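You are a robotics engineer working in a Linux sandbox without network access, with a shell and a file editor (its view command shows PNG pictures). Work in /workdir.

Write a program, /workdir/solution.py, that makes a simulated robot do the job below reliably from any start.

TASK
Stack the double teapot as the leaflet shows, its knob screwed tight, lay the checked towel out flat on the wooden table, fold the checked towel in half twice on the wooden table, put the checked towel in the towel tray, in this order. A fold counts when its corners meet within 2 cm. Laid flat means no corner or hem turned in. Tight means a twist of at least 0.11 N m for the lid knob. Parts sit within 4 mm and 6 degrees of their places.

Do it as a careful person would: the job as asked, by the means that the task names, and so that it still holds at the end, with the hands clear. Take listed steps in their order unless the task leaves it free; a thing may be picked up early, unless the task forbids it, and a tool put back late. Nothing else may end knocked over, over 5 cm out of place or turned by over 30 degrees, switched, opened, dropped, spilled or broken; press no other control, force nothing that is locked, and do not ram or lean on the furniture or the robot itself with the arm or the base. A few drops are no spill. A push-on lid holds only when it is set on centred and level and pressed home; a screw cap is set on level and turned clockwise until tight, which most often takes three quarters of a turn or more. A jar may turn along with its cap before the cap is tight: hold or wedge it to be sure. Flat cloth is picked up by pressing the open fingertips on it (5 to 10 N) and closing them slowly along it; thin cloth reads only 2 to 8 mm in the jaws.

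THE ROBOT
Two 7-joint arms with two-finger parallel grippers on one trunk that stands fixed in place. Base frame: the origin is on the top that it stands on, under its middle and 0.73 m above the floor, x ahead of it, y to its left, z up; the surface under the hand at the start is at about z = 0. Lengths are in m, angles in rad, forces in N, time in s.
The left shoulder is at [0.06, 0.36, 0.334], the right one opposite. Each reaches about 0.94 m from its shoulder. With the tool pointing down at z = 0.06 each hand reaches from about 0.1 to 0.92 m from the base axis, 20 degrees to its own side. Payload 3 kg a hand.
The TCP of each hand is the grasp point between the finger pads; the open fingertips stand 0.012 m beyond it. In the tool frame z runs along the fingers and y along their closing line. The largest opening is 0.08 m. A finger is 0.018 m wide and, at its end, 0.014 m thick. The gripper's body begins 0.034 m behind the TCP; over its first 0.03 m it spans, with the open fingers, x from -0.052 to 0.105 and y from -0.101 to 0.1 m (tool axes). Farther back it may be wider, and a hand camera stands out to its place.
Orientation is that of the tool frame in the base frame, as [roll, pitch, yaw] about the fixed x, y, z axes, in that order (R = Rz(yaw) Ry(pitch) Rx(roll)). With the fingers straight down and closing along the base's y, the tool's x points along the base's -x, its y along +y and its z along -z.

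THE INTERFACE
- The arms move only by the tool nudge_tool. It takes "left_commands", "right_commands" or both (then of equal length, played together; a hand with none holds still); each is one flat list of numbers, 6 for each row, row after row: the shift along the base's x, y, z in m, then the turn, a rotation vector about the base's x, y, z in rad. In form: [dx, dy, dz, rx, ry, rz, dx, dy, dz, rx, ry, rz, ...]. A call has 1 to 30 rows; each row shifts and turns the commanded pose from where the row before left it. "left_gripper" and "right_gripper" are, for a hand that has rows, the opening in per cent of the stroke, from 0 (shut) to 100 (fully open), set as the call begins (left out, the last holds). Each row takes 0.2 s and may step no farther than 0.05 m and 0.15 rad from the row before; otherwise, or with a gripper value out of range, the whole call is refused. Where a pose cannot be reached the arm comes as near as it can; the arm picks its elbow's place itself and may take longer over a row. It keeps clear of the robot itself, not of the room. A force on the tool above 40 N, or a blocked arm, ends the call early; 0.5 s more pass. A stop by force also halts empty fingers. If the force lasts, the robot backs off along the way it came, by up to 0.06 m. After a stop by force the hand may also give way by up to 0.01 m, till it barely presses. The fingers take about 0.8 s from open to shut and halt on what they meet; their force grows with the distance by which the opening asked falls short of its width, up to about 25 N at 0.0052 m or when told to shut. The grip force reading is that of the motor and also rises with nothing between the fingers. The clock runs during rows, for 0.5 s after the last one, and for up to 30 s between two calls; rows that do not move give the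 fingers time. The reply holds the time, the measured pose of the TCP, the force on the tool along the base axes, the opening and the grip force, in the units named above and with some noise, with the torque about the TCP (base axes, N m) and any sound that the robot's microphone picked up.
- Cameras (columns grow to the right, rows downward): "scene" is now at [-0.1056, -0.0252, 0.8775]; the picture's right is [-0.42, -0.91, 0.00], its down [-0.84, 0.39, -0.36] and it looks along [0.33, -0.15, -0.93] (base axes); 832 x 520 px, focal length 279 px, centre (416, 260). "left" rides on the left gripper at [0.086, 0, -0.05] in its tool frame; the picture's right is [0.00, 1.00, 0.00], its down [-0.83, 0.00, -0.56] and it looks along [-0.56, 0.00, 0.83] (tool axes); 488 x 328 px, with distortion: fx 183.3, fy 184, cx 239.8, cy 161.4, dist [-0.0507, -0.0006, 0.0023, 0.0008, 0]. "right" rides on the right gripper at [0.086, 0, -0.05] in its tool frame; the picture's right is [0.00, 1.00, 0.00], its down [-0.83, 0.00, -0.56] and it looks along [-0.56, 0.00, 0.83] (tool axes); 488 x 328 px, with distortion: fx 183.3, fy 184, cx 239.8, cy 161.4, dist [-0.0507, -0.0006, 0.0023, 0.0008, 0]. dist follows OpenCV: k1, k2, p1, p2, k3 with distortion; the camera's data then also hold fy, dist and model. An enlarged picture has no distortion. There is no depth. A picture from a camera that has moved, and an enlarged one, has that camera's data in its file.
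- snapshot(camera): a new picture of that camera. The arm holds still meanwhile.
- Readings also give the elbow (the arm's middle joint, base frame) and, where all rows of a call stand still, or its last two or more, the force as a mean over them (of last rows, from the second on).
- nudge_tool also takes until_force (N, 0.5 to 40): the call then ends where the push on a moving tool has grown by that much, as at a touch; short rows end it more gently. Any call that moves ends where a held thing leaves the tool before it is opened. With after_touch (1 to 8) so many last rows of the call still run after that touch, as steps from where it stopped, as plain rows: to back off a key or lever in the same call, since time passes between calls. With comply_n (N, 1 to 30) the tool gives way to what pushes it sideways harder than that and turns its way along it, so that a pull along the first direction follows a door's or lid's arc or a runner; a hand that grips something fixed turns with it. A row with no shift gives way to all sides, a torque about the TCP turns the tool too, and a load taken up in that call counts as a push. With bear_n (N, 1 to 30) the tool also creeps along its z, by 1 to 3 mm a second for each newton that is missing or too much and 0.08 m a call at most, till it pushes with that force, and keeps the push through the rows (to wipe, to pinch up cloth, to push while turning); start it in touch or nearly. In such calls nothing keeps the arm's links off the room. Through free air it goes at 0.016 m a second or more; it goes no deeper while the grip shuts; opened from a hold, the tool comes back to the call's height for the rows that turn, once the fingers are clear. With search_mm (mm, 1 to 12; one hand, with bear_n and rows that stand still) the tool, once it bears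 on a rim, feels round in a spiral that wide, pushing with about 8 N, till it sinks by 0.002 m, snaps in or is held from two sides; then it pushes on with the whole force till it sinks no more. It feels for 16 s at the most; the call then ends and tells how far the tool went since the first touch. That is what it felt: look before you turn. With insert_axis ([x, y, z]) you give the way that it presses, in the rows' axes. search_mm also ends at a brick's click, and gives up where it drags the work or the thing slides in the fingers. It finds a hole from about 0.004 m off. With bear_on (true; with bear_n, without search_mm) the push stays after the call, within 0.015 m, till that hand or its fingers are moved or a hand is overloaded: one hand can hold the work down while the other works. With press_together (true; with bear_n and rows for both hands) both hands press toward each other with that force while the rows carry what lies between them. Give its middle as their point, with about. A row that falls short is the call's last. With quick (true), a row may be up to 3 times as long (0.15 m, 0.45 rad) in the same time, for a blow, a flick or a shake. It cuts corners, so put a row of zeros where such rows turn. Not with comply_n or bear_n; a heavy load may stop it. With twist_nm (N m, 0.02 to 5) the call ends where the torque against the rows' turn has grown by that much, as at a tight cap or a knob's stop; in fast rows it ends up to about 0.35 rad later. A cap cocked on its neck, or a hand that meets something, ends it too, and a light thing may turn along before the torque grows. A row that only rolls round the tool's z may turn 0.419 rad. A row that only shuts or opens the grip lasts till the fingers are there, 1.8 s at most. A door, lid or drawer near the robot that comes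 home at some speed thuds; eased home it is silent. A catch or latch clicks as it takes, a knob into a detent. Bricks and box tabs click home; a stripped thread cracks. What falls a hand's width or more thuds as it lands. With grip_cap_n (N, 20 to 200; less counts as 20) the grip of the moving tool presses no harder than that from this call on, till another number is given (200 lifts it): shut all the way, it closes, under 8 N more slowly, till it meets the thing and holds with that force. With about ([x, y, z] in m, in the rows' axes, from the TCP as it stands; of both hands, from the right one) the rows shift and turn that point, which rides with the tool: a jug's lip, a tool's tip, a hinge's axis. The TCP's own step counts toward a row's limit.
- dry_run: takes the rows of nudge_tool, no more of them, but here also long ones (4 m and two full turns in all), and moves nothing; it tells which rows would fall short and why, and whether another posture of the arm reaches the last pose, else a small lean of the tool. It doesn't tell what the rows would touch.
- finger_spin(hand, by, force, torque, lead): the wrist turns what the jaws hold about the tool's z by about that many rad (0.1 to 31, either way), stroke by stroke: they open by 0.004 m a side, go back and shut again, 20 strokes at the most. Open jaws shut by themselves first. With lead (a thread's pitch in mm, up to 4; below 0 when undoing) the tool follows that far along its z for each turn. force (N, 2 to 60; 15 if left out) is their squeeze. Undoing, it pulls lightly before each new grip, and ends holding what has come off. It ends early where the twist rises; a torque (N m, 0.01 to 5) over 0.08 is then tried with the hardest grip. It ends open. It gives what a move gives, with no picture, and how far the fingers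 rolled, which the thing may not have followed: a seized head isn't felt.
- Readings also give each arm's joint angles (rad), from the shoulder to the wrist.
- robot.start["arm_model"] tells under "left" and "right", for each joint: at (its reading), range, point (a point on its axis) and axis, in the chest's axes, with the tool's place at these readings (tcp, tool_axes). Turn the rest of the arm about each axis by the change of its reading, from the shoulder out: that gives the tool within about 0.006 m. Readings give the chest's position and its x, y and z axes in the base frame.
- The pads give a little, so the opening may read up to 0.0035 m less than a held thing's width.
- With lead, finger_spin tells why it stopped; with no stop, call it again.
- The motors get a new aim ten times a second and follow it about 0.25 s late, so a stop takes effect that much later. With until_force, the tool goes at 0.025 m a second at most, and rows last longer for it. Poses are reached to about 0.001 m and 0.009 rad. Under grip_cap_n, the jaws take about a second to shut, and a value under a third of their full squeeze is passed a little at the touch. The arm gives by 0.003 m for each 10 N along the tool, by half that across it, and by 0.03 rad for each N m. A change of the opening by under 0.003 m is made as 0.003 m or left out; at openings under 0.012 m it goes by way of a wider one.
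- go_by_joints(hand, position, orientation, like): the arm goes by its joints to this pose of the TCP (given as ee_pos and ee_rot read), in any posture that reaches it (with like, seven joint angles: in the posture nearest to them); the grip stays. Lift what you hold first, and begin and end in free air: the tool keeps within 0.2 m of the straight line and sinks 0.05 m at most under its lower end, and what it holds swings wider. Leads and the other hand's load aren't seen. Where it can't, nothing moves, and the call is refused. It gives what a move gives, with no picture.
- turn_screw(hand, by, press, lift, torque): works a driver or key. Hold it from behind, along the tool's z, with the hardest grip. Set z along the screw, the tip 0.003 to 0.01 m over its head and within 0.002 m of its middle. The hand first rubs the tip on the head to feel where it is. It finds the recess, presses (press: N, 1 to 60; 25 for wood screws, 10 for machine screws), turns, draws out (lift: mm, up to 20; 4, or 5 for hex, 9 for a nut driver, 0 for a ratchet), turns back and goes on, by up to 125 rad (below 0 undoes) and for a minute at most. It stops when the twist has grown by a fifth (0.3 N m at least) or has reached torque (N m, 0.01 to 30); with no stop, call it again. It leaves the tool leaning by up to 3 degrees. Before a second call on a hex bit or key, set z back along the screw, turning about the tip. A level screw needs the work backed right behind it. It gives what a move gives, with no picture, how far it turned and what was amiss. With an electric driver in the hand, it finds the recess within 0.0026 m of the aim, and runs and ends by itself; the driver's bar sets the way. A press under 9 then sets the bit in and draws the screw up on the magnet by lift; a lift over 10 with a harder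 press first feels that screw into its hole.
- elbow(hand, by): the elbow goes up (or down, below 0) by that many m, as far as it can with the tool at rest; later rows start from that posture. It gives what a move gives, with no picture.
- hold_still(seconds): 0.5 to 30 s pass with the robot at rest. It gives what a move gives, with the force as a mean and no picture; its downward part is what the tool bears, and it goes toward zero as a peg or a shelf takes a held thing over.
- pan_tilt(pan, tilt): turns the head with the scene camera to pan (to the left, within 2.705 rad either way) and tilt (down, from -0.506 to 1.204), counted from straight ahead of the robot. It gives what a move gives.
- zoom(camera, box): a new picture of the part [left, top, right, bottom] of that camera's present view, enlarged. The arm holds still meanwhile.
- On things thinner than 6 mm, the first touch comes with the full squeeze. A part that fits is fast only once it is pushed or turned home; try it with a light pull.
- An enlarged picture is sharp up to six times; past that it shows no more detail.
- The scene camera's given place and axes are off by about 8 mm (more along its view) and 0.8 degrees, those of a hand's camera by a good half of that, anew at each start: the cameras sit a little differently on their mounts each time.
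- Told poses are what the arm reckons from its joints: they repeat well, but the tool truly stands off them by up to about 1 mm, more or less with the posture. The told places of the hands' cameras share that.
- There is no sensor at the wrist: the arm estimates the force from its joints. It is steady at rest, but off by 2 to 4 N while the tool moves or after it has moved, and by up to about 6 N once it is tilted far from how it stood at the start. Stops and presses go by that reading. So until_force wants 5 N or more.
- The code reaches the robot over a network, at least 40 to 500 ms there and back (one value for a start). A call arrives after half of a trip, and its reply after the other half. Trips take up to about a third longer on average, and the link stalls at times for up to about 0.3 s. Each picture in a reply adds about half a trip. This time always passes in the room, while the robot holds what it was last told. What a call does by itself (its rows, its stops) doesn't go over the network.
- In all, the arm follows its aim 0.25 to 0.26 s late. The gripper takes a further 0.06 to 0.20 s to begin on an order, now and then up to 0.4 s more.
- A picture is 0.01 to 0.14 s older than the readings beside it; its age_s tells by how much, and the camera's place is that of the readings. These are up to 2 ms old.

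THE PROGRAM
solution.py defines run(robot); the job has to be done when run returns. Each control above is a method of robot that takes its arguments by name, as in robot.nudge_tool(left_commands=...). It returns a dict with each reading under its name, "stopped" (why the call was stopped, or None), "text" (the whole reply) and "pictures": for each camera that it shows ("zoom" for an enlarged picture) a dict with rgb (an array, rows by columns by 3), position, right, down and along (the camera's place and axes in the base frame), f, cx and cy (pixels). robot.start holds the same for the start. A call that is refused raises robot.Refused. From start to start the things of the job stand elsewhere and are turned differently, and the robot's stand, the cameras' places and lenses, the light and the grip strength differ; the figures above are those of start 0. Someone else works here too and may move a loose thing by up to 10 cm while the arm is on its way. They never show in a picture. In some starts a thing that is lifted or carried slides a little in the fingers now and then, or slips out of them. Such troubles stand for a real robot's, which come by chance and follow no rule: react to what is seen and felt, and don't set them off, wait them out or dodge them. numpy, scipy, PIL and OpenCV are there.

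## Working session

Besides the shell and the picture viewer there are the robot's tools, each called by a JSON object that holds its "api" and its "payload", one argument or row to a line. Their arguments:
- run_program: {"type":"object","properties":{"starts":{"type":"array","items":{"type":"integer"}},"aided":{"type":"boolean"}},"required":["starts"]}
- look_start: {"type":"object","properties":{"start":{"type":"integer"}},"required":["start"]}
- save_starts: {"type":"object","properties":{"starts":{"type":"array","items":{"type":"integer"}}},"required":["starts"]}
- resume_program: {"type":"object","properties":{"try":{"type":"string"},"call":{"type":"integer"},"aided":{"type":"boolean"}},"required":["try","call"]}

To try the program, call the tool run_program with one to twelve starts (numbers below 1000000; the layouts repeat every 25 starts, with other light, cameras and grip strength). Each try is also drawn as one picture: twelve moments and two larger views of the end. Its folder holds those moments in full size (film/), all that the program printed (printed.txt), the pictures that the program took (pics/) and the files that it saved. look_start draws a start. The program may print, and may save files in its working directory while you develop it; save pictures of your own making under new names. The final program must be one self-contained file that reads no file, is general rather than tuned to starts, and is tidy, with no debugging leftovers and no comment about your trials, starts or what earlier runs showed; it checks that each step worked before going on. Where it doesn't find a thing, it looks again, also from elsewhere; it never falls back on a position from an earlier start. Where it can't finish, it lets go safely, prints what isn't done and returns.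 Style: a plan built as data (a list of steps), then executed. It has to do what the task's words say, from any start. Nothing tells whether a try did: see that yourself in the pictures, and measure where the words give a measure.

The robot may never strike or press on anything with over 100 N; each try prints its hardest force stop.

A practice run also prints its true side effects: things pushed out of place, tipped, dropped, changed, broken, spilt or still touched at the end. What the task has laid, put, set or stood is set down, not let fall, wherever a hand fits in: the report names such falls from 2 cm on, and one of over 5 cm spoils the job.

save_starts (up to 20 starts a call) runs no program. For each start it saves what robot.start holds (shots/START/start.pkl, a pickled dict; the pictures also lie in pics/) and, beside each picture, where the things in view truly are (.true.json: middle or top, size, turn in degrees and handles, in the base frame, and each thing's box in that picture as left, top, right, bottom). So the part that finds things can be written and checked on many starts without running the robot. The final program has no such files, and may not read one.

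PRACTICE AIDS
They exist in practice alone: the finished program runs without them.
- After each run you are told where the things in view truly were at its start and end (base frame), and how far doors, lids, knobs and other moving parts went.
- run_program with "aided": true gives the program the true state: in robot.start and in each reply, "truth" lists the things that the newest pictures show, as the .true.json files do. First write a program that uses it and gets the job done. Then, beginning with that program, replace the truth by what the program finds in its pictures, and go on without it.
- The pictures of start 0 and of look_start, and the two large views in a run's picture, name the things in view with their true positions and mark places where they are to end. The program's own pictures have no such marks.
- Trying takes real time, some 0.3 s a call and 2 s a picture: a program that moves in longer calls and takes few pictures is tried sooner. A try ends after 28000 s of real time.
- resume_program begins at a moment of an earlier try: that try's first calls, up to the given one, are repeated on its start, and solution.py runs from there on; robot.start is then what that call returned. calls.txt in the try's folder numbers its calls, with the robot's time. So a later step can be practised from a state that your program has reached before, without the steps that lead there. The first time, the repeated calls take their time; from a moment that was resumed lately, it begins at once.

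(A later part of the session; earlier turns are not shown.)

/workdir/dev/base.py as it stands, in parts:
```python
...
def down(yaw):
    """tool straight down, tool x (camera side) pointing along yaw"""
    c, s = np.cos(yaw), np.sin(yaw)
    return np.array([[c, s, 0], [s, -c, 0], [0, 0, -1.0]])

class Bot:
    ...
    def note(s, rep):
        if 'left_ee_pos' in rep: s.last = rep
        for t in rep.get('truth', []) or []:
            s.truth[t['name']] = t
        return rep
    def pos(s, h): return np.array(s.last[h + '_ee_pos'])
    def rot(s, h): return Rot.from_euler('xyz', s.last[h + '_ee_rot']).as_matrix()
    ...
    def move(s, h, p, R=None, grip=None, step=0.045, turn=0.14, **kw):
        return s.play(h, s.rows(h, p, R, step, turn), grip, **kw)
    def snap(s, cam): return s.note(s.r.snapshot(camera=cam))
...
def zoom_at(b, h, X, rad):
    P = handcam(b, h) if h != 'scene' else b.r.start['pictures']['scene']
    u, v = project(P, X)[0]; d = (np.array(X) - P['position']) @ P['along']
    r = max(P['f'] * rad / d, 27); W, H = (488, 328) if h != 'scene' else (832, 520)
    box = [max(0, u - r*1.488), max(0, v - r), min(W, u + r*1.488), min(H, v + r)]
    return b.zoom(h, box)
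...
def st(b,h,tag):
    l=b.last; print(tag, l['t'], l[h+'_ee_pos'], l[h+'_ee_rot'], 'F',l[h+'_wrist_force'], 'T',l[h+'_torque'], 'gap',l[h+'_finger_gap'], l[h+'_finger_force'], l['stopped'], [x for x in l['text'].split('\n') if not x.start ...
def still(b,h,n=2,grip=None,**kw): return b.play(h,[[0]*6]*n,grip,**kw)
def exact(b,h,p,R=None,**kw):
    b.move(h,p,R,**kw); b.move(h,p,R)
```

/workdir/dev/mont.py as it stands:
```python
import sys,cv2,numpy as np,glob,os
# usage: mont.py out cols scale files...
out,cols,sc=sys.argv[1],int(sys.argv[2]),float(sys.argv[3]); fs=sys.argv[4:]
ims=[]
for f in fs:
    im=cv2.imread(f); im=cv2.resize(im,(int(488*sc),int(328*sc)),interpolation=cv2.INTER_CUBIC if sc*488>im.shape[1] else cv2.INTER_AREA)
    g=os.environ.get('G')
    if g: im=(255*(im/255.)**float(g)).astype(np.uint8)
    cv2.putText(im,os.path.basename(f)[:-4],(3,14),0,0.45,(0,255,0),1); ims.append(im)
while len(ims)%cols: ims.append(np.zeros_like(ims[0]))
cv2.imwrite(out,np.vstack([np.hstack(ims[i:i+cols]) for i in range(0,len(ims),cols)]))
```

View /workdir/pics/a.png

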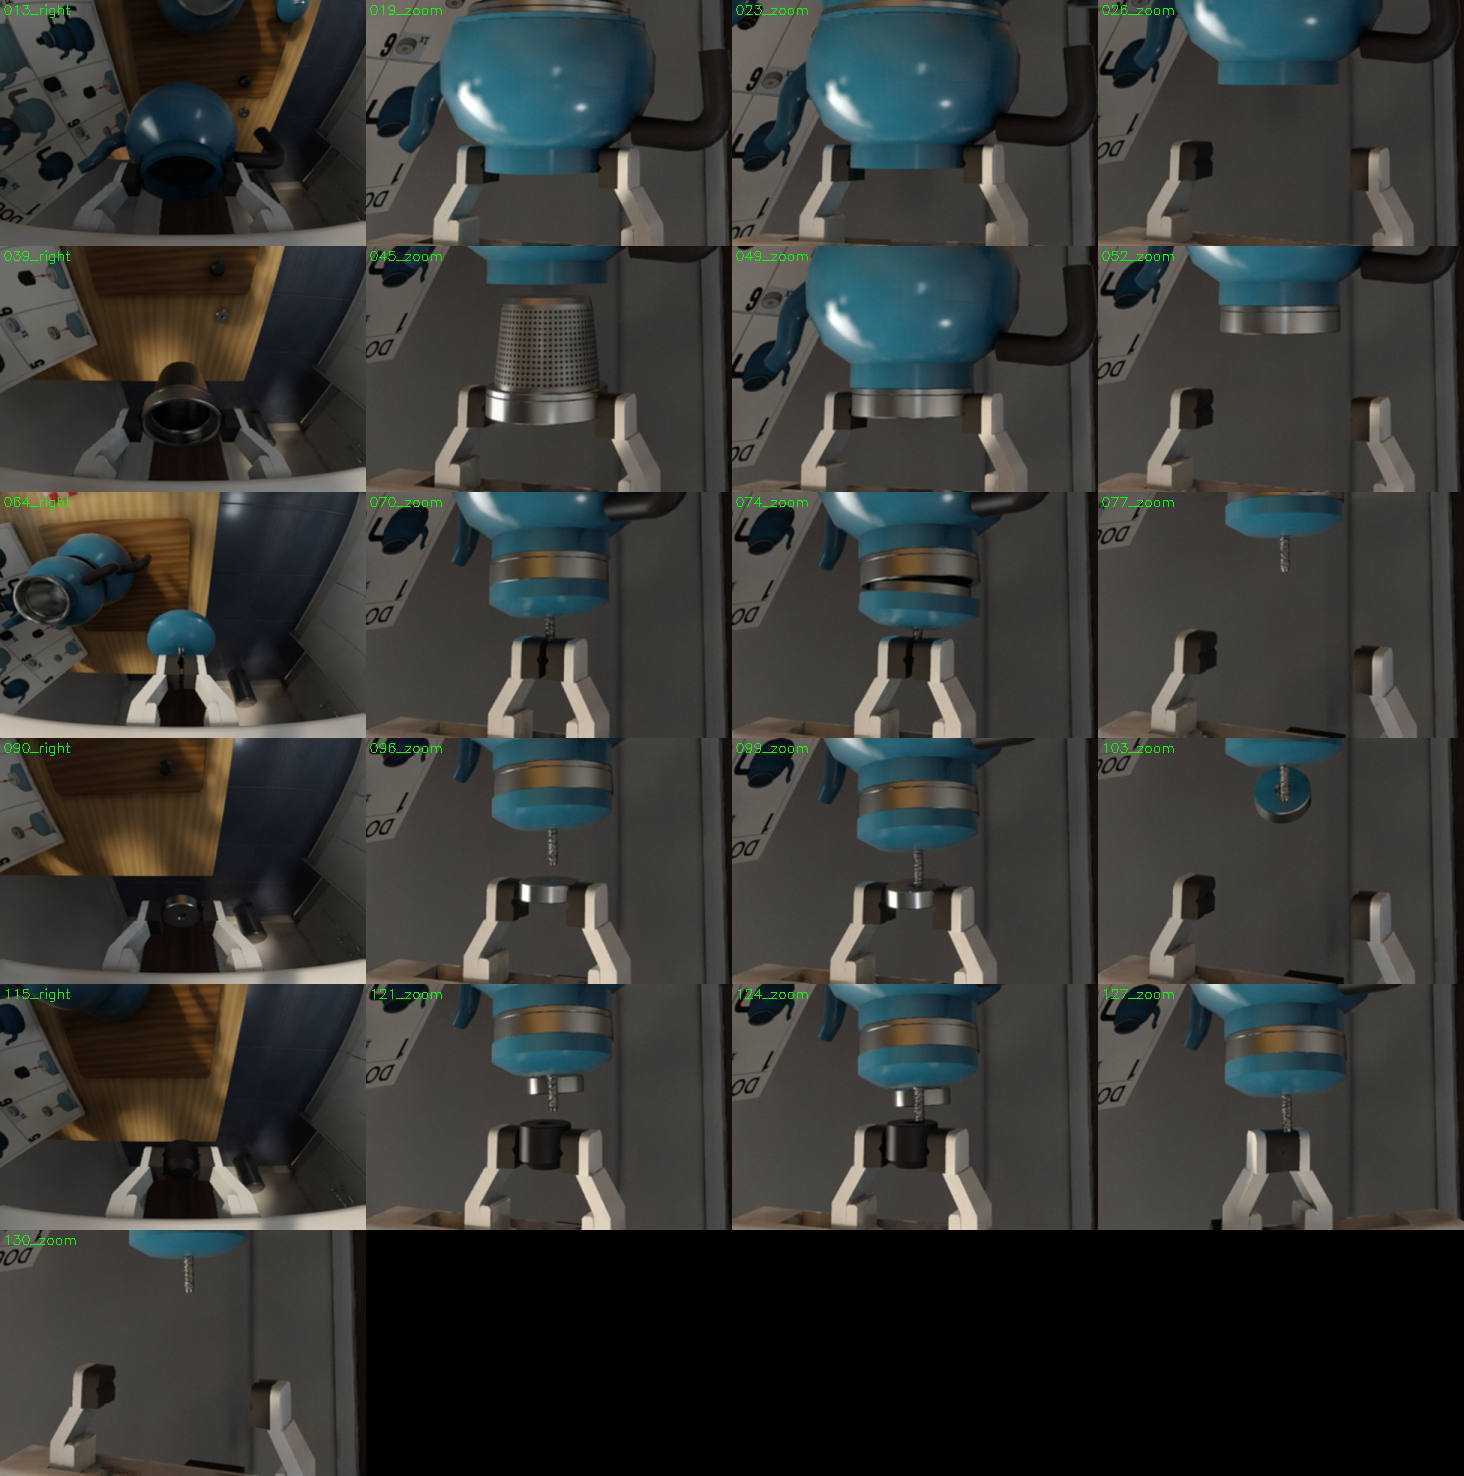

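```bash
cd /workdir; python3 dev/mont.py pics/a.png 3 1.05 runs/008_start9/pics/{045,074,096,103,121,127}_zoom.png; cat runs/008_start9/calls.txt | sed -n 40,75p | tr '\n' ';'
```

```text
40 52.0 s zoom;41 53.9 s nudge_tool;42 55.2 s nudge_tool;43 55.5 s zoom;44 56.5 s nudge_tool;45 58.1 s nudge_tool;46 59.8 s nudge_tool;47 60.8 s nudge_tool;48 62.5 s nudge_tool;49 64.8 s nudge_tool;50 66.0 s nudge_tool;51 67.7 s nudge_tool;52 69.1 s nudge_tool;53 69.3 s snapshot;54 71.0 s nudge_tool;55 71.9 s nudge_tool;56 72.8 s nudge_tool;57 73.9 s nudge_tool;58 74.1 s zoom;59 75.4 s nudge_tool;60 76.7 s nudge_tool;61 76.9 s zoom;62 79.0 s nudge_tool;63 80.3 s nudge_tool;64 80.5 s zoom;65 81.6 s nudge_tool;66 83.7 s nudge_tool;67 86.2 s nudge_tool;68 87.2 s nudge_tool;69 89.4 s nudge_tool;70 91.2 s nudge_tool;71 92.7 s nudge_tool;72 94.6 s nudge_tool;73 96.0 s nudge_tool;74 96.2 s snapshot;75 99.2 s nudge_tool;
```

View /workdir/pics/a.png

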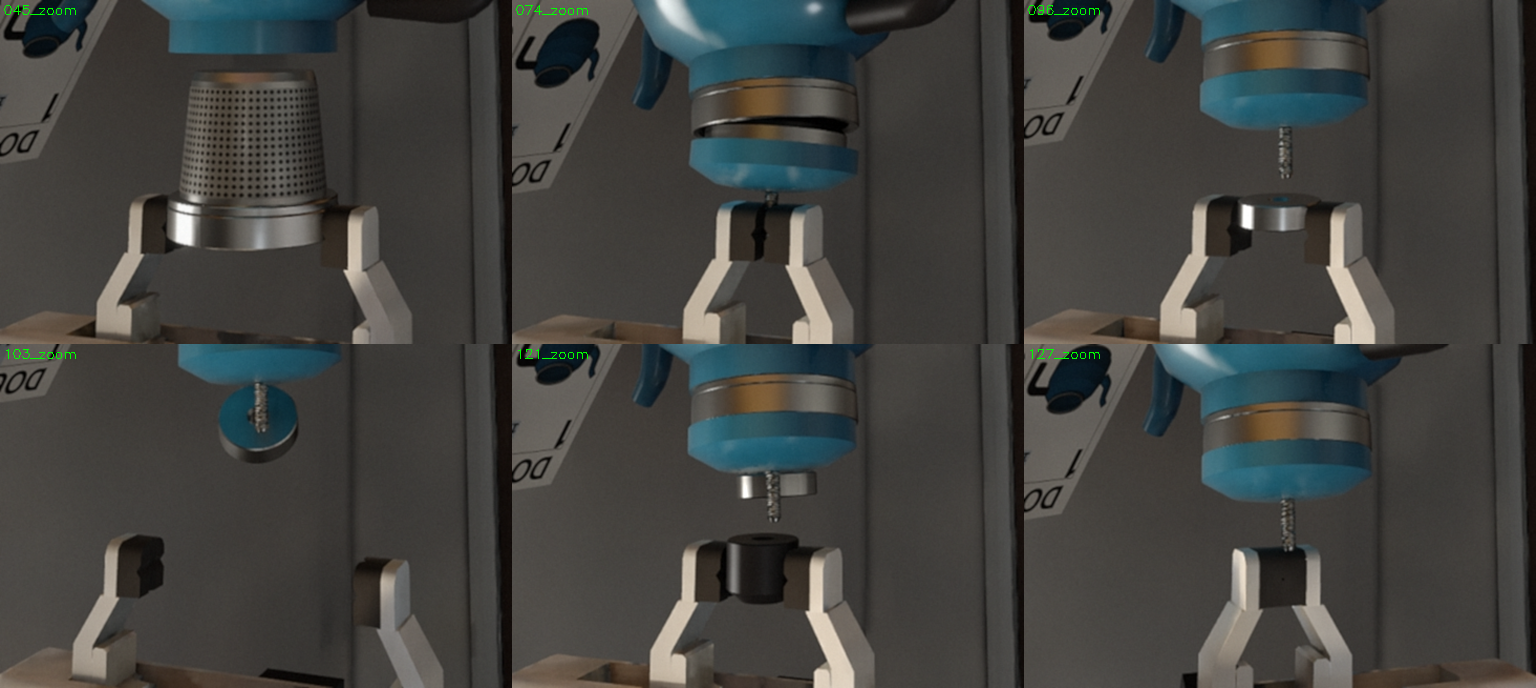

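```bash
cd /workdir; cat dev/base.py > solution.py; cat >> solution.py <<'EOF'
def run(robot):
    b = Bot(robot); h='right'
    b.last = robot.hold_still(seconds=1)
    b.snap('right'); b.snap('scene')
    T = dict(b.truth); print(T['teapot lid'],T['enamel kettle'],T['enamel teapot'])
    c = lambda n: np.array(T[n]['centre'])
    K = c('teapot lid')
    R = down(np.radians(135))
    def look():
        zoom_at(b,'left',[K[0],K[1],b.pos(h)[2]-0.015],0.04)
    for n, dz, zs in (('knob collar',0.005,0.25),('lid knob',-0.003,0.255)):
        p=c(n); z=T[n]['foot_top_z'][1]+dz
        b.move(h,[b.pos(h)[0],b.pos(h)[1],0.28]); b.move(h,[p[0],p[1],0.28],R,grip=60)
        exact(b,h,[p[0],p[1],z+0.04],R); b.move(h,[p[0],p[1],z],R,step=0.01); st(b,h,n+' at')
        still(b,h,1,0); st(b,h,'closed')
        b.move(h,[p[0],p[1],z+0.03],R,step=0.01); b.move(h,[p[0],p[1],0.28],R); 
        exact(b,h,[K[0],K[1],0.28],R); exact(b,h,[K[0],K[1],zs],R); st(b,h,'above'); look()
        still(b,h,2,bear_n=5,search_mm=5); st(b,h,'search'); look()
        if n=='lid knob':
            for i in range(2):
                r=b.note(robot.finger_spin(hand=h,by=15,torque=0.15,lead=1.0)); st(b,h,'spin'); look()
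                for m in ('lid knob','teapot lid','tea strainer','enamel teapot'): print(b.truth[m])
        still(b,h,3,60); st(b,h,'open')
        b.move(h,b.pos(h)+[0,0,0.02],R,step=0.02); look(); print(b.truth[n])
EOF
```

```text
(no output)
```

{"api": "resume_program", "payload": {
  "try": "008_start9",
  "call": 64,
  "aided": true
}}

```text
start 9: the program ran to its end; ended at 201 s after 43 calls; force stops 1, the hardest at 40 N; side effects: none; picture: runs/009_start9/film.png
truly, at the start (base frame, m): enamel kettle middle [0.523, -0.28, 0.06], turned 45.0 degrees; enamel teapot middle [0.608, -0.411, 0.05], turned 45.0 degrees; tea strainer middle [0.743, -0.435, 0.028], turned 123.0 degrees; teapot lid middle [0.653, -0.172, 0.03], turned -129.0 degrees; knob collar middle [0.801, -0.359, 0.004], turned 76.0 degrees; lid knob middle [0.719, -0.314, 0.02], turned 67.0 degrees; checked towel middle [0.354, -0.063, 0.01], its own corners [[0.539, -0.028, 0.001], [0.317, 0.134, 0.001], [0.353, -0.07, 0.013], [0.375, -0.267, 0.002]], 59% lying open; wooden table top [0.23, -0.216, 0.0], turned 135.0 degrees; towel tray top [0.164, 0.176, 0.004], turned 123.0 degrees; teapot leaflet middle [0.409, -0.563, 0.133], turned 140.0 degrees; drying board middle [0.587, -0.304, 0.005], turned 135.0 degrees
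truly, at the end (base frame, m): enamel kettle middle [0.529, -0.287, 0.06], turned 57.0 degrees; enamel teapot middle [0.53, -0.287, 0.146], turned 68.0 degrees; tea strainer middle [0.528, -0.281, 0.17], turned 143.0 degrees; teapot lid middle [0.528, -0.267, 0.208], turned -129.0 degrees; knob collar middle [0.333, -0.136, 0.005], turned 31.0 degrees; lid knob middle [0.537, -0.275, 0.223], turned 32.0 degrees; checked towel middle [0.352, -0.061, 0.009], its own corners [[0.54, -0.028, 0.001], [0.317, 0.134, 0.001], [0.351, -0.071, 0.014], [0.374, -0.266, 0.002]], 59% lying open; wooden table top [0.23, -0.216, 0.0], turned 135.0 degrees; towel tray top [0.164, 0.176, 0.004], turned 123.0 degrees; drying board middle [0.587, -0.304, 0.005], turned 135.0 degrees; teapot leaflet middle [0.409, -0.563, 0.133], turned 140.0 degrees; towel tray middle [0.164, 0.176, 0.015], turned 123.0 degrees
7] [3.14, 0.002, 2.356] F [0.8, 0.7, 2.0] T [0.05, 0.03, 0.19] gap 0.0238 32.8 None ['stops so far: 1, the hardest at 40 N']
above 132.7 [0.5245, -0.2777, 0.2554] [-3.141, 0.0, 2.354] F [0.2, 0.3, 0.0] T [-0.03, 0.09, 0.16] gap 0.0238 33.0 None ['stops so far: 1, the hardest at 40 N']
search 151.8 [0.5297, -0.2771, 0.2397] [-3.141, 0.0, 2.354] F [-1.7, 1.0, 5.6] T [-0.3, 0.22, 0.05] gap 0.0238 33.5 None ['the right tool went since the first touch: [0.005, 0.0009, -0.0001]', 'stops so far: 1, the hardest at 40 N']
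spin 191.3 [0.5335, -0.2775, 0.247] [-3.142, 0.0, -1.485] F [0.4, -0.4, 1.8] T [0.14, -0.02, 0.05] gap 0.0 8.6 the grip shut on nothing ['heard: thud', 'stops so far: 1, the hardest at 40 N', 'fingers rolled: 6.981', 'strokes: 3', 'stopped: the grip shut on nothing']
{'name': 'lid knob', 'centre': [0.535, -0.275, 0.223], 'size': [0.025, 0.025, 0.02], 'yaw': 30.0, 'tilt': 14, 'foot_top_z': [0.209, 0.237]}
{'name': 'teapot lid', 'centre': [0.527, -0.266, 0.207], 'size': [0.059, 0.059, 0.039], 'yaw': -131.0, 'tilt': 19, 'foot_top_z': [0.175, 0.24]}
{'name': 'tea strainer', 'centre': [0.528, -0.28, 0.17], 'size': [0.059, 0.059, 0.055], 'yaw': 143.0, 'tilt': 19, 'foot_top_z': [0.13, 0.21]}
{'name': 'enamel teapot', 'centre': [0.53, -0.287, 0.146], 'size': [0.178, 0.106, 0.079], 'yaw': 67.0, 'tilt': 19, 'foot_top_z': [0.075, 0.217]}
spin 193.9 [0.5335, -0.2775, 0.247] [-3.142, 0.0, -1.485] F [0.7, -0.2, 1.9] T [0.12, 0.0, 0.05] gap 0.0 9.0 the jaws are shut, and hold nothing ['stops so far: 1, the hardest at 40 N', 'fingers rolled: 0.0', 'strokes: 0', 'stopped: the jaws are shut, and hold nothing']
{'name': 'lid knob', 'centre': [0.535, -0.275, 0.223], 'size': [0.025, 0.025, 0.02], 'yaw': 30.0, 'tilt': 13, 'foot_top_z': [0.209, 0.237]}
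{'name': 'teapot lid', 'centre': [0.527, -0.266, 0.207], 'size': [0.059, 0.059, 0.039], 'yaw': -131.0, 'tilt': 19, 'foot_top_z': [0.175, 0.24]}
{'name': 'tea strainer', 'centre': [0.528, -0.28, 0.17], 'size': [0.059, 0.059, 0.055], 'yaw': 143.0, 'tilt': 19, 'foot_top_z': [0.13, 0.21]}
{'name': 'enamel teapot', 'centre': [0.53, -0.287, 0.146], 'size': [0.178, 0.106, 0.079], 'yaw': 67.0, 'tilt': 19, 'foot_top_z': [0.075, 0.217]}
open 196.0 [0.5335, -0.2775, 0.247] [-3.142, 0.0, -1.485] F [0.6, -0.2, 1.5] T [0.14, -0.01, 0.04] gap 0.0476 0.0 None ['stops so far: 1, the hardest at 40 N']
{'name': 'lid knob', 'centre': [0.537, -0.275, 0.223], 'size': [0.025, 0.025, 0.02], 'yaw': 32.0, 'tilt': 14, 'foot_top_z': [0.209, 0.237]}
```

```bash
cd /workdir; cut -c1-330 runs/009_start9/printed.txt | head -12; python3 dev/mont.py pics/a.png 4 0.75 $(ls runs/009_start9/pics/*.png | tail -n 11)
```

```text
{'name': 'teapot lid', 'centre': [0.525, -0.278, 0.211], 'size': [0.059, 0.059, 0.039], 'yaw': -119.0, 'tilt': 13, 'foot_top_z': [0.182, 0.239]} {'name': 'enamel kettle', 'centre': [0.529, -0.287, 0.06], 'size': [0.238, 0.142, 0.1], 'yaw': 57.0, 'tilt': 0, 'foot_top_z': [0.01, 0.11]} {'name': 'enamel teapot', 'centre': [0.53, -0
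knob collar at 91.0 [0.8003, -0.3587, 0.0139] [-3.138, -0.004, 2.356] F [0.7, 0.2, 1.2] T [-0.01, 0.16, -0.08] gap 0.0479 0.2 None ['stops so far: 1, the hardest at 40 N']
closed 92.1 [0.8012, -0.3588, 0.0137] [3.137, -0.005, 2.356] F [0.4, 0.7, 0.1] T [0.0, 0.3, 0.05] gap 0.028 32.8 None ['stops so far: 1, the hardest at 40 N']
above 100.3 [0.5255, -0.2778, 0.25] [3.14, 0.0, 2.357] F [-0.4, 0.6, 1.8] T [-0.09, -0.09, 0.09] gap 0.028 32.9 None ['stops so far: 1, the hardest at 40 N']
STOP stopped in row 2 (right hand): it sank and bears again, or is held from two sides; the commanded pose is now the measured one
search 112.9 [0.5276, -0.2815, 0.2288] [-3.135, 0.002, 2.357] F [-0.1, 0.9, 1.9] T [0.04, -0.05, 0.22] gap 0.028 33.0 stopped in row 2 (right hand): it sank and bears again, or is held from two sides; the commanded pose is now the measured one ['the right tool went since the first touch: [0.0025, -0.0038, -0.0144]', 'stops so fa
open 115.0 [0.5276, -0.2815, 0.2287] [-3.135, 0.002, 2.357] F [-0.2, 1.4, 0.9] T [0.02, -0.06, 0.23] gap 0.0482 0.1 None ['stops so far: 1, the hardest at 40 N']
{'name': 'knob collar', 'centre': [0.529, -0.283, 0.218], 'size': [0.029, 0.028, 0.008], 'yaw': 45.0, 'tilt': 10, 'foot_top_z': [0.211, 0.226]}
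lid knob at 123.3 [0.7183, -0.3135, 0.0275] [3.14, 0.002, 2.356] F [0.4, 0.9, 2.2] T [-0.05, 0.1, 0.13] gap 0.0482 0.1 None ['stops so far: 1, the hardest at 40 N']
closed 124.6 [0.718, -0.3138, 0.027] [3.14, 0.002, 2.356] F [0.8, 0.7, 2.0] T [0.05, 0.03, 0.19] gap 0.0238 32.8 None ['stops so far: 1, the hardest at 40 N']
above 132.7 [0.5245, -0.2777, 0.2554] [-3.141, 0.0, 2.354] F [0.2, 0.3, 0.0] T [-0.03, 0.09, 0.16] gap 0.0238 33.0 None ['stops so far: 1, the hardest at 40 N']
search 151.8 [0.5297, -0.2771, 0.2397] [-3.141, 0.0, 2.354] F [-1.7, 1.0, 5.6] T [-0.3, 0.22, 0.05] gap 0.0238 33.5 None ['the right tool went since the first touch: [0.005, 0.0009, -0.0001]', 'stops so far: 1, the hardest at 40 N']
```

View /workdir/pics/a.png

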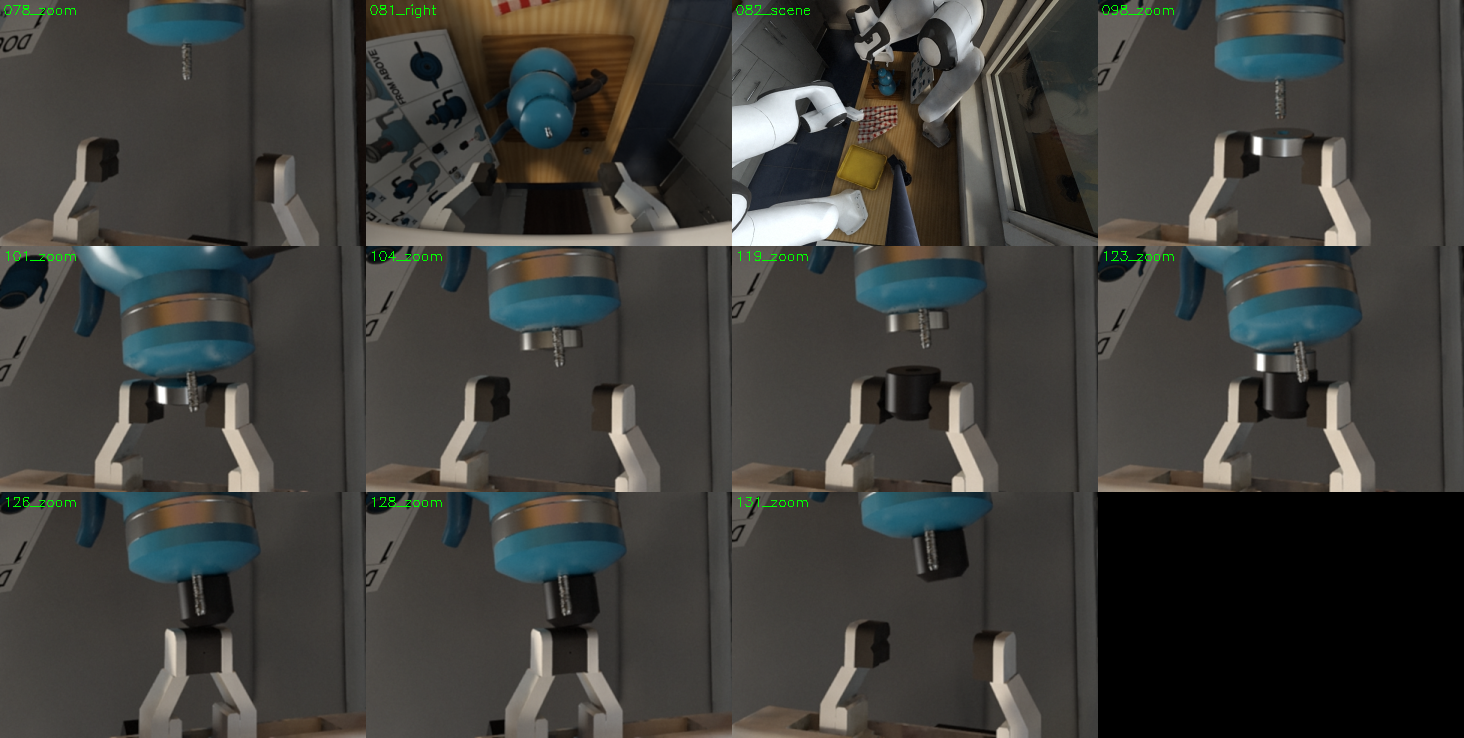

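```bash
cd /workdir; cat >> dev/base.py <<'EOF'
def move2(b, tl, tr, step=0.03, turn=0.14, gl=None, gr=None, **kw):
    """tl,tr = (p,R)"""
    n = max(len(b.rows('left',*tl,step,turn)), len(b.rows('right',*tr,step,turn)))
    rows={}
    for h,(p,R) in (('left',tl),('right',tr)):
        d=np.array(p)-b.pos(h); w=Rot.from_matrix(R@b.rot(h).T).as_rotvec() if R is not None else np.zeros(3)
        rows[h]=[list(d/n)+list(w/n)]*n
    return play2(b,rows['left'],rows['right'],gl,gr,**kw)
def play2(b,L,R,gl=None,gr=None,**kw):
    for i in range(0,len(L),30):
        a=dict(left_commands=[float(x) for r in L[i:i+30] for x in r],right_commands=[float(x) for r in R[i:i+30] for x in r])
        if gl is not None: a['left_gripper']=gl
        if gr is not None: a['right_gripper']=gr
        rep=b.note(b.r.nudge_tool(**a,**kw))
        if rep['stopped']: print('STOP',rep['stopped']); break
    return rep
def path2(b,PL,PR,**kw):
    L=np.diff(np.vstack([b.pos('left'),PL]),axis=0); R=np.diff(np.vstack([b.pos('right'),PR]),axis=0)
    return play2(b,[list(x)+[0,0,0] for x in L],[list(x)+[0,0,0] for x in R],**kw)
def unit(v): v=np.array(v,float); return v/np.linalg.norm(v)
def towel(b,tag,rad=0.2,at=None):
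    t=b.truth['checked towel']; zoom_at(b,'scene',t['centre'] if at is None else at,rad); t=b.truth['checked towel']; print(tag,{k:v for k,v in t.items() if k not in('name','box')})
    return np.array(t['own_corners'])
EOF
cat dev/base.py > solution.py; cat >> solution.py <<'EOF'
import time
def run(robot):
    b = Bot(robot); t0=time.time()
    C=np.array(b.truth['checked towel']['own_corners']); C[:,2]=0
    e=unit(C[3]-C[0]); n=np.array([e[1],-e[0],0]); 
    if n@(C[1]-C[0])<0: n=-n
    pl=C[0]+e*0.02+n*0.02; pr=C[3]-e*0.02+n*0.02
    # closing along the edge; cameras towards the towel
    yaw=np.arctan2(n[1],n[0]); R=down(yaw); print(np.degrees(yaw))
    up=np.array([0,0,1.])
    move2(b,(pl+up*0.2,R),(pr+up*0.2,R),step=0.045,gl=40,gr=40)
    move2(b,(pl+up*0.025,R),(pr+up*0.025,R))
    for h in ('left','right'):
        still(b,h,3,bear_n=7); st(b,h,'bear')
        b.snap(h)
        still(b,h,6,0,bear_n=7); st(b,h,'pinch')
        b.snap(h)
    move2(b,(pl+up*0.05,R),(pr+up*0.05,R),step=0.02); st(b,'left','up'); st(b,'right','up')
    b.snap('left'); b.snap('right'); towel(b,'lifted a bit')
    print(time.time()-t0)
    move2(b,(pl+up*0.2+n*0.06,R),(pr+up*0.2+n*0.06,R)); towel(b,'half',0.25)
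    move2(b,(pl+up*0.36+n*0.12,R),(pr+up*0.36+n*0.12,R)); st(b,'left','up'); st(b,'right','up'); towel(b,'hang',0.3)
    move2(b,(pl+up*0.33+n*0.26,R),(pr+up*0.33+n*0.26,R)); towel(b,'over',0.3)
    move2(b,(pl+up*0.02,R),(pr+up*0.02,R),step=0.02); towel(b,'laid')
    move2(b,(pl+up*0.016,R),(pr+up*0.016,R),gl=40,gr=40); still(b,'left',3)
    move2(b,(pl+up*0.1,R),(pr+up*0.1,R))
    move2(b,([0.5,0.25,0.3],R),([0.45,-0.45,0.35],R),step=0.045); towel(b,'end')
    print(time.time()-t0)
EOF
```

```text
(no output)
```

{"api": "run_program", "payload": {
  "starts": [9],
  "aided": true
}}

```text
start 9: the program ran to its end; ended at 35 s after 27 calls; force stops 0; side effects: none; picture: runs/010_start9/film.png
truly, at the start (base frame, m): enamel kettle middle [0.523, -0.28, 0.06], turned 45.0 degrees; enamel teapot middle [0.608, -0.411, 0.05], turned 45.0 degrees; tea strainer middle [0.743, -0.435, 0.028], turned 123.0 degrees; teapot lid middle [0.653, -0.172, 0.03], turned -129.0 degrees; knob collar middle [0.801, -0.359, 0.004], turned 76.0 degrees; lid knob middle [0.719, -0.314, 0.02], turned 67.0 degrees; checked towel middle [0.354, -0.063, 0.01], its own corners [[0.539, -0.028, 0.001], [0.317, 0.134, 0.001], [0.353, -0.07, 0.013], [0.375, -0.267, 0.002]], 59% lying open; wooden table top [0.23, -0.216, 0.0], turned 135.0 degrees; towel tray top [0.164, 0.176, 0.004], turned 123.0 degrees; teapot leaflet middle [0.409, -0.563, 0.133], turned 140.0 degrees; drying board middle [0.587, -0.304, 0.005], turned 135.0 degrees
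truly, at the end (base frame, m): enamel kettle middle [0.523, -0.28, 0.06], turned 45.0 degrees; enamel teapot middle [0.608, -0.411, 0.05], turned 45.0 degrees; tea strainer middle [0.743, -0.435, 0.028], turned 123.0 degrees; teapot lid middle [0.653, -0.172, 0.03], turned -129.0 degrees; knob collar middle [0.801, -0.359, 0.004], turned 76.0 degrees; lid knob middle [0.719, -0.314, 0.02], turned 67.0 degrees; checked towel middle [0.354, -0.063, 0.01], its own corners [[0.54, -0.029, 0.001], [0.317, 0.134, 0.001], [0.353, -0.07, 0.013], [0.375, -0.267, 0.002]], 60% lying open; wooden table top [0.23, -0.216, 0.0], turned 135.0 degrees; towel tray top [0.164, 0.176, 0.004], turned 123.0 degrees; teapot leaflet middle [0.409, -0.563, 0.133], turned 140.0 degrees; drying board middle [0.587, -0.304, 0.005], turned 135.0 degrees
]
bear 9.6 [0.3701, -0.2394, 0.019] [-3.14, -0.002, 2.539] F [0.7, 1.0, 1.4] T [-0.33, 0.32, 0.03] gap 0.0319 0.0 None []
pinch 12.3 [0.37, -0.2392, 0.0144] [-3.14, -0.002, 2.541] F [0.4, 0.8, 4.6] T [-0.1, 0.07, 0.13] gap 0.0 25.5 None []
up 13.8 [0.5111, -0.0322, 0.0462] [-3.14, -0.005, 2.537] F [-1.8, 1.1, -0.7] T [-0.06, -0.18, -0.1] gap 0.0 25.6 None []
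up 13.8 [0.3702, -0.2399, 0.0485] [-3.14, -0.002, 2.541] F [0.1, 0.2, 0.2] T [-0.08, -0.12, 0.11] gap 0.0 26.2 None []
lifted a bit {'centre': [0.354, -0.063, 0.01], 'corners': [[0.54, -0.029, 0.001], [0.317, 0.134, 0.001], [0.242, -0.164, 0.005], [0.375, -0.267, 0.002]], 'top_z': 0.034, 'own_corners': [[0.54, -0.029, 0.001], [0.317, 0.134, 0.001], [0.353, -0.07, 0.013], [0.375, -0.267, 0.002]], 'lies_open': 0.6}
33.030224084854126
half {'centre': [0.354, -0.063, 0.01], 'corners': [[0.54, -0.029, 0.001], [0.317, 0.134, 0.001], [0.242, -0.164, 0.005], [0.375, -0.267, 0.002]], 'top_z': 0.034, 'own_corners': [[0.54, -0.029, 0.001], [0.317, 0.134, 0.001], [0.353, -0.07, 0.013], [0.375, -0.267, 0.002]], 'lies_open': 0.6}
up 19.5 [0.4121, 0.0347, 0.3594] [-3.141, 0.0, 2.538] F [1.3, -0.2, -1.3] T [0.13, 0.17, -0.04] gap 0.0 25.7 None []
up 19.5 [0.2713, -0.1717, 0.3597] [3.138, 0.003, 2.539] F [0.6, -0.3, 0.6] T [0.02, -0.03, -0.11] gap 0.0 25.1 None []
hang {'centre': [0.354, -0.063, 0.01], 'corners': [[0.54, -0.029, 0.001], [0.317, 0.134, 0.001], [0.242, -0.164, 0.005], [0.375, -0.267, 0.002]], 'top_z': 0.034, 'own_corners': [[0.54, -0.029, 0.001], [0.317, 0.134, 0.001], [0.353, -0.07, 0.013], [0.375, -0.267, 0.002]], 'lies_open': 0.6}
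over {'centre': [0.354, -0.063, 0.01], 'corners': [[0.54, -0.029, 0.001], [0.317, 0.134, 0.001], [0.242, -0.164, 0.005], [0.375, -0.267, 0.002]], 'top_z': 0.034, 'own_corners': [[0.54, -0.029, 0.001], [0.317, 0.134, 0.001], [0.353, -0.07, 0.013], [0.375, -0.267, 0.002]], 'lies_open': 0.6}
laid {'centre': [0.354, -0.063, 0.01], 'corners': [[0.54, -0.029, 0.001], [0.317, 0.134, 0.001], [0.242, -0.164, 0.005], [0.375, -0.267, 0.002]], 'top_z': 0.034, 'own_corners': [[0.54, -0.029, 0.001], [0.317, 0.134, 0.001], [0.353, -0.07, 0.013], [0.375, -0.267, 0.002]], 'lies_open': 0.6}
end {'centre': [0.354, -0.063, 0.01], 'corners': [[0.54, -0.029, 0.001], [0.317, 0.134, 0.001], [0.242, -0.164, 0.005], [0.375, -0.267, 0.002]], 'top_z': 0.034, 'own_corners': [[0.54, -0.029, 0.001], [0.317, 0.134, 0.001], [0.353, -0.07, 0.013], [0.375, -0.267, 0.002]], 'lies_open': 0.6}
58.75508117675781
```

```bash
cd /workdir; python3 - <<'EOF'
s=open('solution.py').read()
s=s.replace("move2(b,(pl+up*0.025,R),(pr+up*0.025,R))","move2(b,(pl+up*0.03,R),(pr+up*0.03,R)); move2(b,(pl+up*0.014,R),(pr+up*0.014,R),step=0.005)")
s=s.replace("still(b,h,3,bear_n=7)","still(b,h,8,bear_n=7)").replace("still(b,h,6,0,bear_n=7)","still(b,h,8,0,bear_n=7)")
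open('solution.py','w').write(s)
EOF
```

```text
(no output)
```

{"api": "run_program", "payload": {
  "starts": [9],
  "aided": true
}}

```text
start 9: the program ran to its end; ended at 44 s after 28 calls; force stops 0; side effects: none; picture: runs/011_start9/film.png
truly, at the start (base frame, m): enamel kettle middle [0.523, -0.28, 0.06], turned 45.0 degrees; enamel teapot middle [0.608, -0.411, 0.05], turned 45.0 degrees; tea strainer middle [0.743, -0.435, 0.028], turned 123.0 degrees; teapot lid middle [0.653, -0.172, 0.03], turned -129.0 degrees; knob collar middle [0.801, -0.359, 0.004], turned 76.0 degrees; lid knob middle [0.719, -0.314, 0.02], turned 67.0 degrees; checked towel middle [0.354, -0.063, 0.01], its own corners [[0.539, -0.028, 0.001], [0.317, 0.134, 0.001], [0.353, -0.07, 0.013], [0.375, -0.267, 0.002]], 59% lying open; wooden table top [0.23, -0.216, 0.0], turned 135.0 degrees; towel tray top [0.164, 0.176, 0.004], turned 123.0 degrees; teapot leaflet middle [0.409, -0.563, 0.133], turned 140.0 degrees; drying board middle [0.587, -0.304, 0.005], turned 135.0 degrees
truly, at the end (base frame, m): enamel kettle middle [0.523, -0.28, 0.06], turned 45.0 degrees; enamel teapot middle [0.608, -0.411, 0.05], turned 45.0 degrees; tea strainer middle [0.743, -0.435, 0.028], turned 123.0 degrees; teapot lid middle [0.653, -0.172, 0.03], turned -129.0 degrees; knob collar middle [0.801, -0.359, 0.004], turned 76.0 degrees; lid knob middle [0.719, -0.314, 0.02], turned 67.0 degrees; checked towel middle [0.386, 0.028, 0.018], its own corners [[0.535, -0.038, 0.001], [0.354, 0.117, 0.001], [0.416, -0.108, 0.001], [0.382, 0.093, 0.022]], 26% lying open; wooden table top [0.23, -0.216, 0.0], turned 135.0 degrees; towel tray top [0.164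, 0.176, 0.004], turned 123.0 degrees; teapot leaflet middle [0.409, -0.563, 0.133], turned 140.0 degrees; drying board middle [0.587, -0.304, 0.005], turned 135.0 degrees
 [0.3698, -0.2392, 0.0141] [3.14, -0.002, 2.546] F [-0.2, 1.2, 5.7] T [-0.18, 0.19, -0.13] gap 0.0319 0.1 None []
pinch 20.9 [0.3698, -0.2391, 0.0143] [3.14, -0.002, 2.546] F [0.2, 0.3, 4.8] T [-0.04, 0.11, 0.01] gap 0.0 25.9 None []
up 22.4 [0.5098, -0.0313, 0.0456] [3.136, -0.007, 2.546] F [-0.2, -0.8, -0.6] T [0.13, -0.07, -0.11] gap 0.0022 5.9 None []
up 22.4 [0.3695, -0.2385, 0.0494] [3.141, -0.002, 2.538] F [0.4, 1.6, 1.5] T [-0.08, 0.03, -0.08] gap 0.0 25.2 None []
lifted a bit {'centre': [0.356, -0.062, 0.01], 'corners': [[0.527, -0.042, 0.032], [0.317, 0.134, 0.001], [0.242, -0.164, 0.005], [0.394, -0.268, 0.002]], 'top_z': 0.037, 'own_corners': [[0.527, -0.042, 0.032], [0.317, 0.134, 0.001], [0.353, -0.071, 0.013], [0.394, -0.268, 0.002]], 'lies_open': 0.61}
61.50845527648926
half {'centre': [0.365, -0.045, 0.033], 'corners': [[0.435, 0.052, 0.018], [0.317, 0.134, 0.001], [0.269, -0.173, 0.007], [0.494, -0.162, 0.002]], 'top_z': 0.191, 'own_corners': [[0.479, -0.01, 0.186], [0.317, 0.134, 0.001], [0.362, -0.07, 0.008], [0.494, -0.162, 0.002]], 'lies_open': 0.51}
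up 27.9 [0.4129, 0.0349, 0.3604] [-3.138, 0.003, 2.538] F [-0.6, 0.5, -1.2] T [0.0, -0.07, -0.02] gap 0.0022 6.4 None []
up 27.9 [0.2717, -0.1714, 0.3603] [-3.14, 0.0, 2.539] F [-0.8, 0.0, 1.2] T [0.09, 0.02, -0.18] gap 0.0 26.1 None []
hang {'centre': [0.401, 0.024, 0.112], 'corners': [[0.466, 0.01, 0.008], [0.378, 0.111, 0.001], [0.307, 0.007, 0.001], [0.392, -0.106, 0.001]], 'top_z': 0.351, 'own_corners': [[0.43, 0.024, 0.346], [0.378, 0.111, 0.001], [0.392, -0.106, 0.001], [0.432, 0.027, 0.085]], 'lies_open': 0.21}
over {'centre': [0.342, 0.062, 0.094], 'corners': [[0.335, 0.158, 0.045], [0.291, 0.121, 0.284], [0.408, -0.1, 0.001], [0.443, -0.008, 0.009]], 'top_z': 0.32, 'own_corners': [[0.315, 0.103, 0.315], [0.357, 0.118, 0.001], [0.408, -0.1, 0.001], [0.369, 0.129, 0.059]], 'lies_open': 0.24}
laid {'centre': [0.388, 0.028, 0.018], 'corners': [[0.347, 0.136, 0.01], [0.314, 0.067, 0.028], [0.417, -0.108, 0.001], [0.529, -0.044, 0.007]], 'top_z': 0.071, 'own_corners': [[0.529, -0.044, 0.007], [0.354, 0.116, 0.001], [0.417, -0.108, 0.001], [0.382, 0.093, 0.022]], 'lies_open': 0.26}
end {'centre': [0.386, 0.028, 0.018], 'corners': [[0.348, 0.137, 0.009], [0.312, 0.069, 0.025], [0.416, -0.108, 0.001], [0.535, -0.038, 0.001]], 'top_z': 0.07, 'own_corners': [[0.535, -0.038, 0.001], [0.354, 0.117, 0.001], [0.416, -0.108, 0.001], [0.382, 0.093, 0.022]], 'lies_open': 0.26}
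122.63855147361755
```

```bash
cd /workdir; cut -c1-230 runs/011_start9/printed.txt | head -5; python3 dev/mont.py pics/a.png 3 1 $(ls runs/011_start9/pics/*.png | tail -n +4)
```

```text
145.5423794327642
bear 7.6 [0.5122, -0.0343, 0.0144] [-3.14, 0.0, 2.54] F [-1.3, 2.4, 7.1] T [-0.06, 0.05, -0.08] gap 0.0319 0.1 None []
pinch 15.1 [0.5121, -0.0355, 0.0146] [-3.136, 0.007, 2.538] F [-0.7, 0.4, 6.8] T [-0.04, 0.21, -0.07] gap 0.0025 6.3 None []
bear 17.8 [0.3698, -0.2392, 0.0141] [3.14, -0.002, 2.546] F [-0.2, 1.2, 5.7] T [-0.18, 0.19, -0.13] gap 0.0319 0.1 None []
pinch 20.9 [0.3698, -0.2391, 0.0143] [3.14, -0.002, 2.546] F [0.2, 0.3, 4.8] T [-0.04, 0.11, 0.01] gap 0.0 25.9 None []
```

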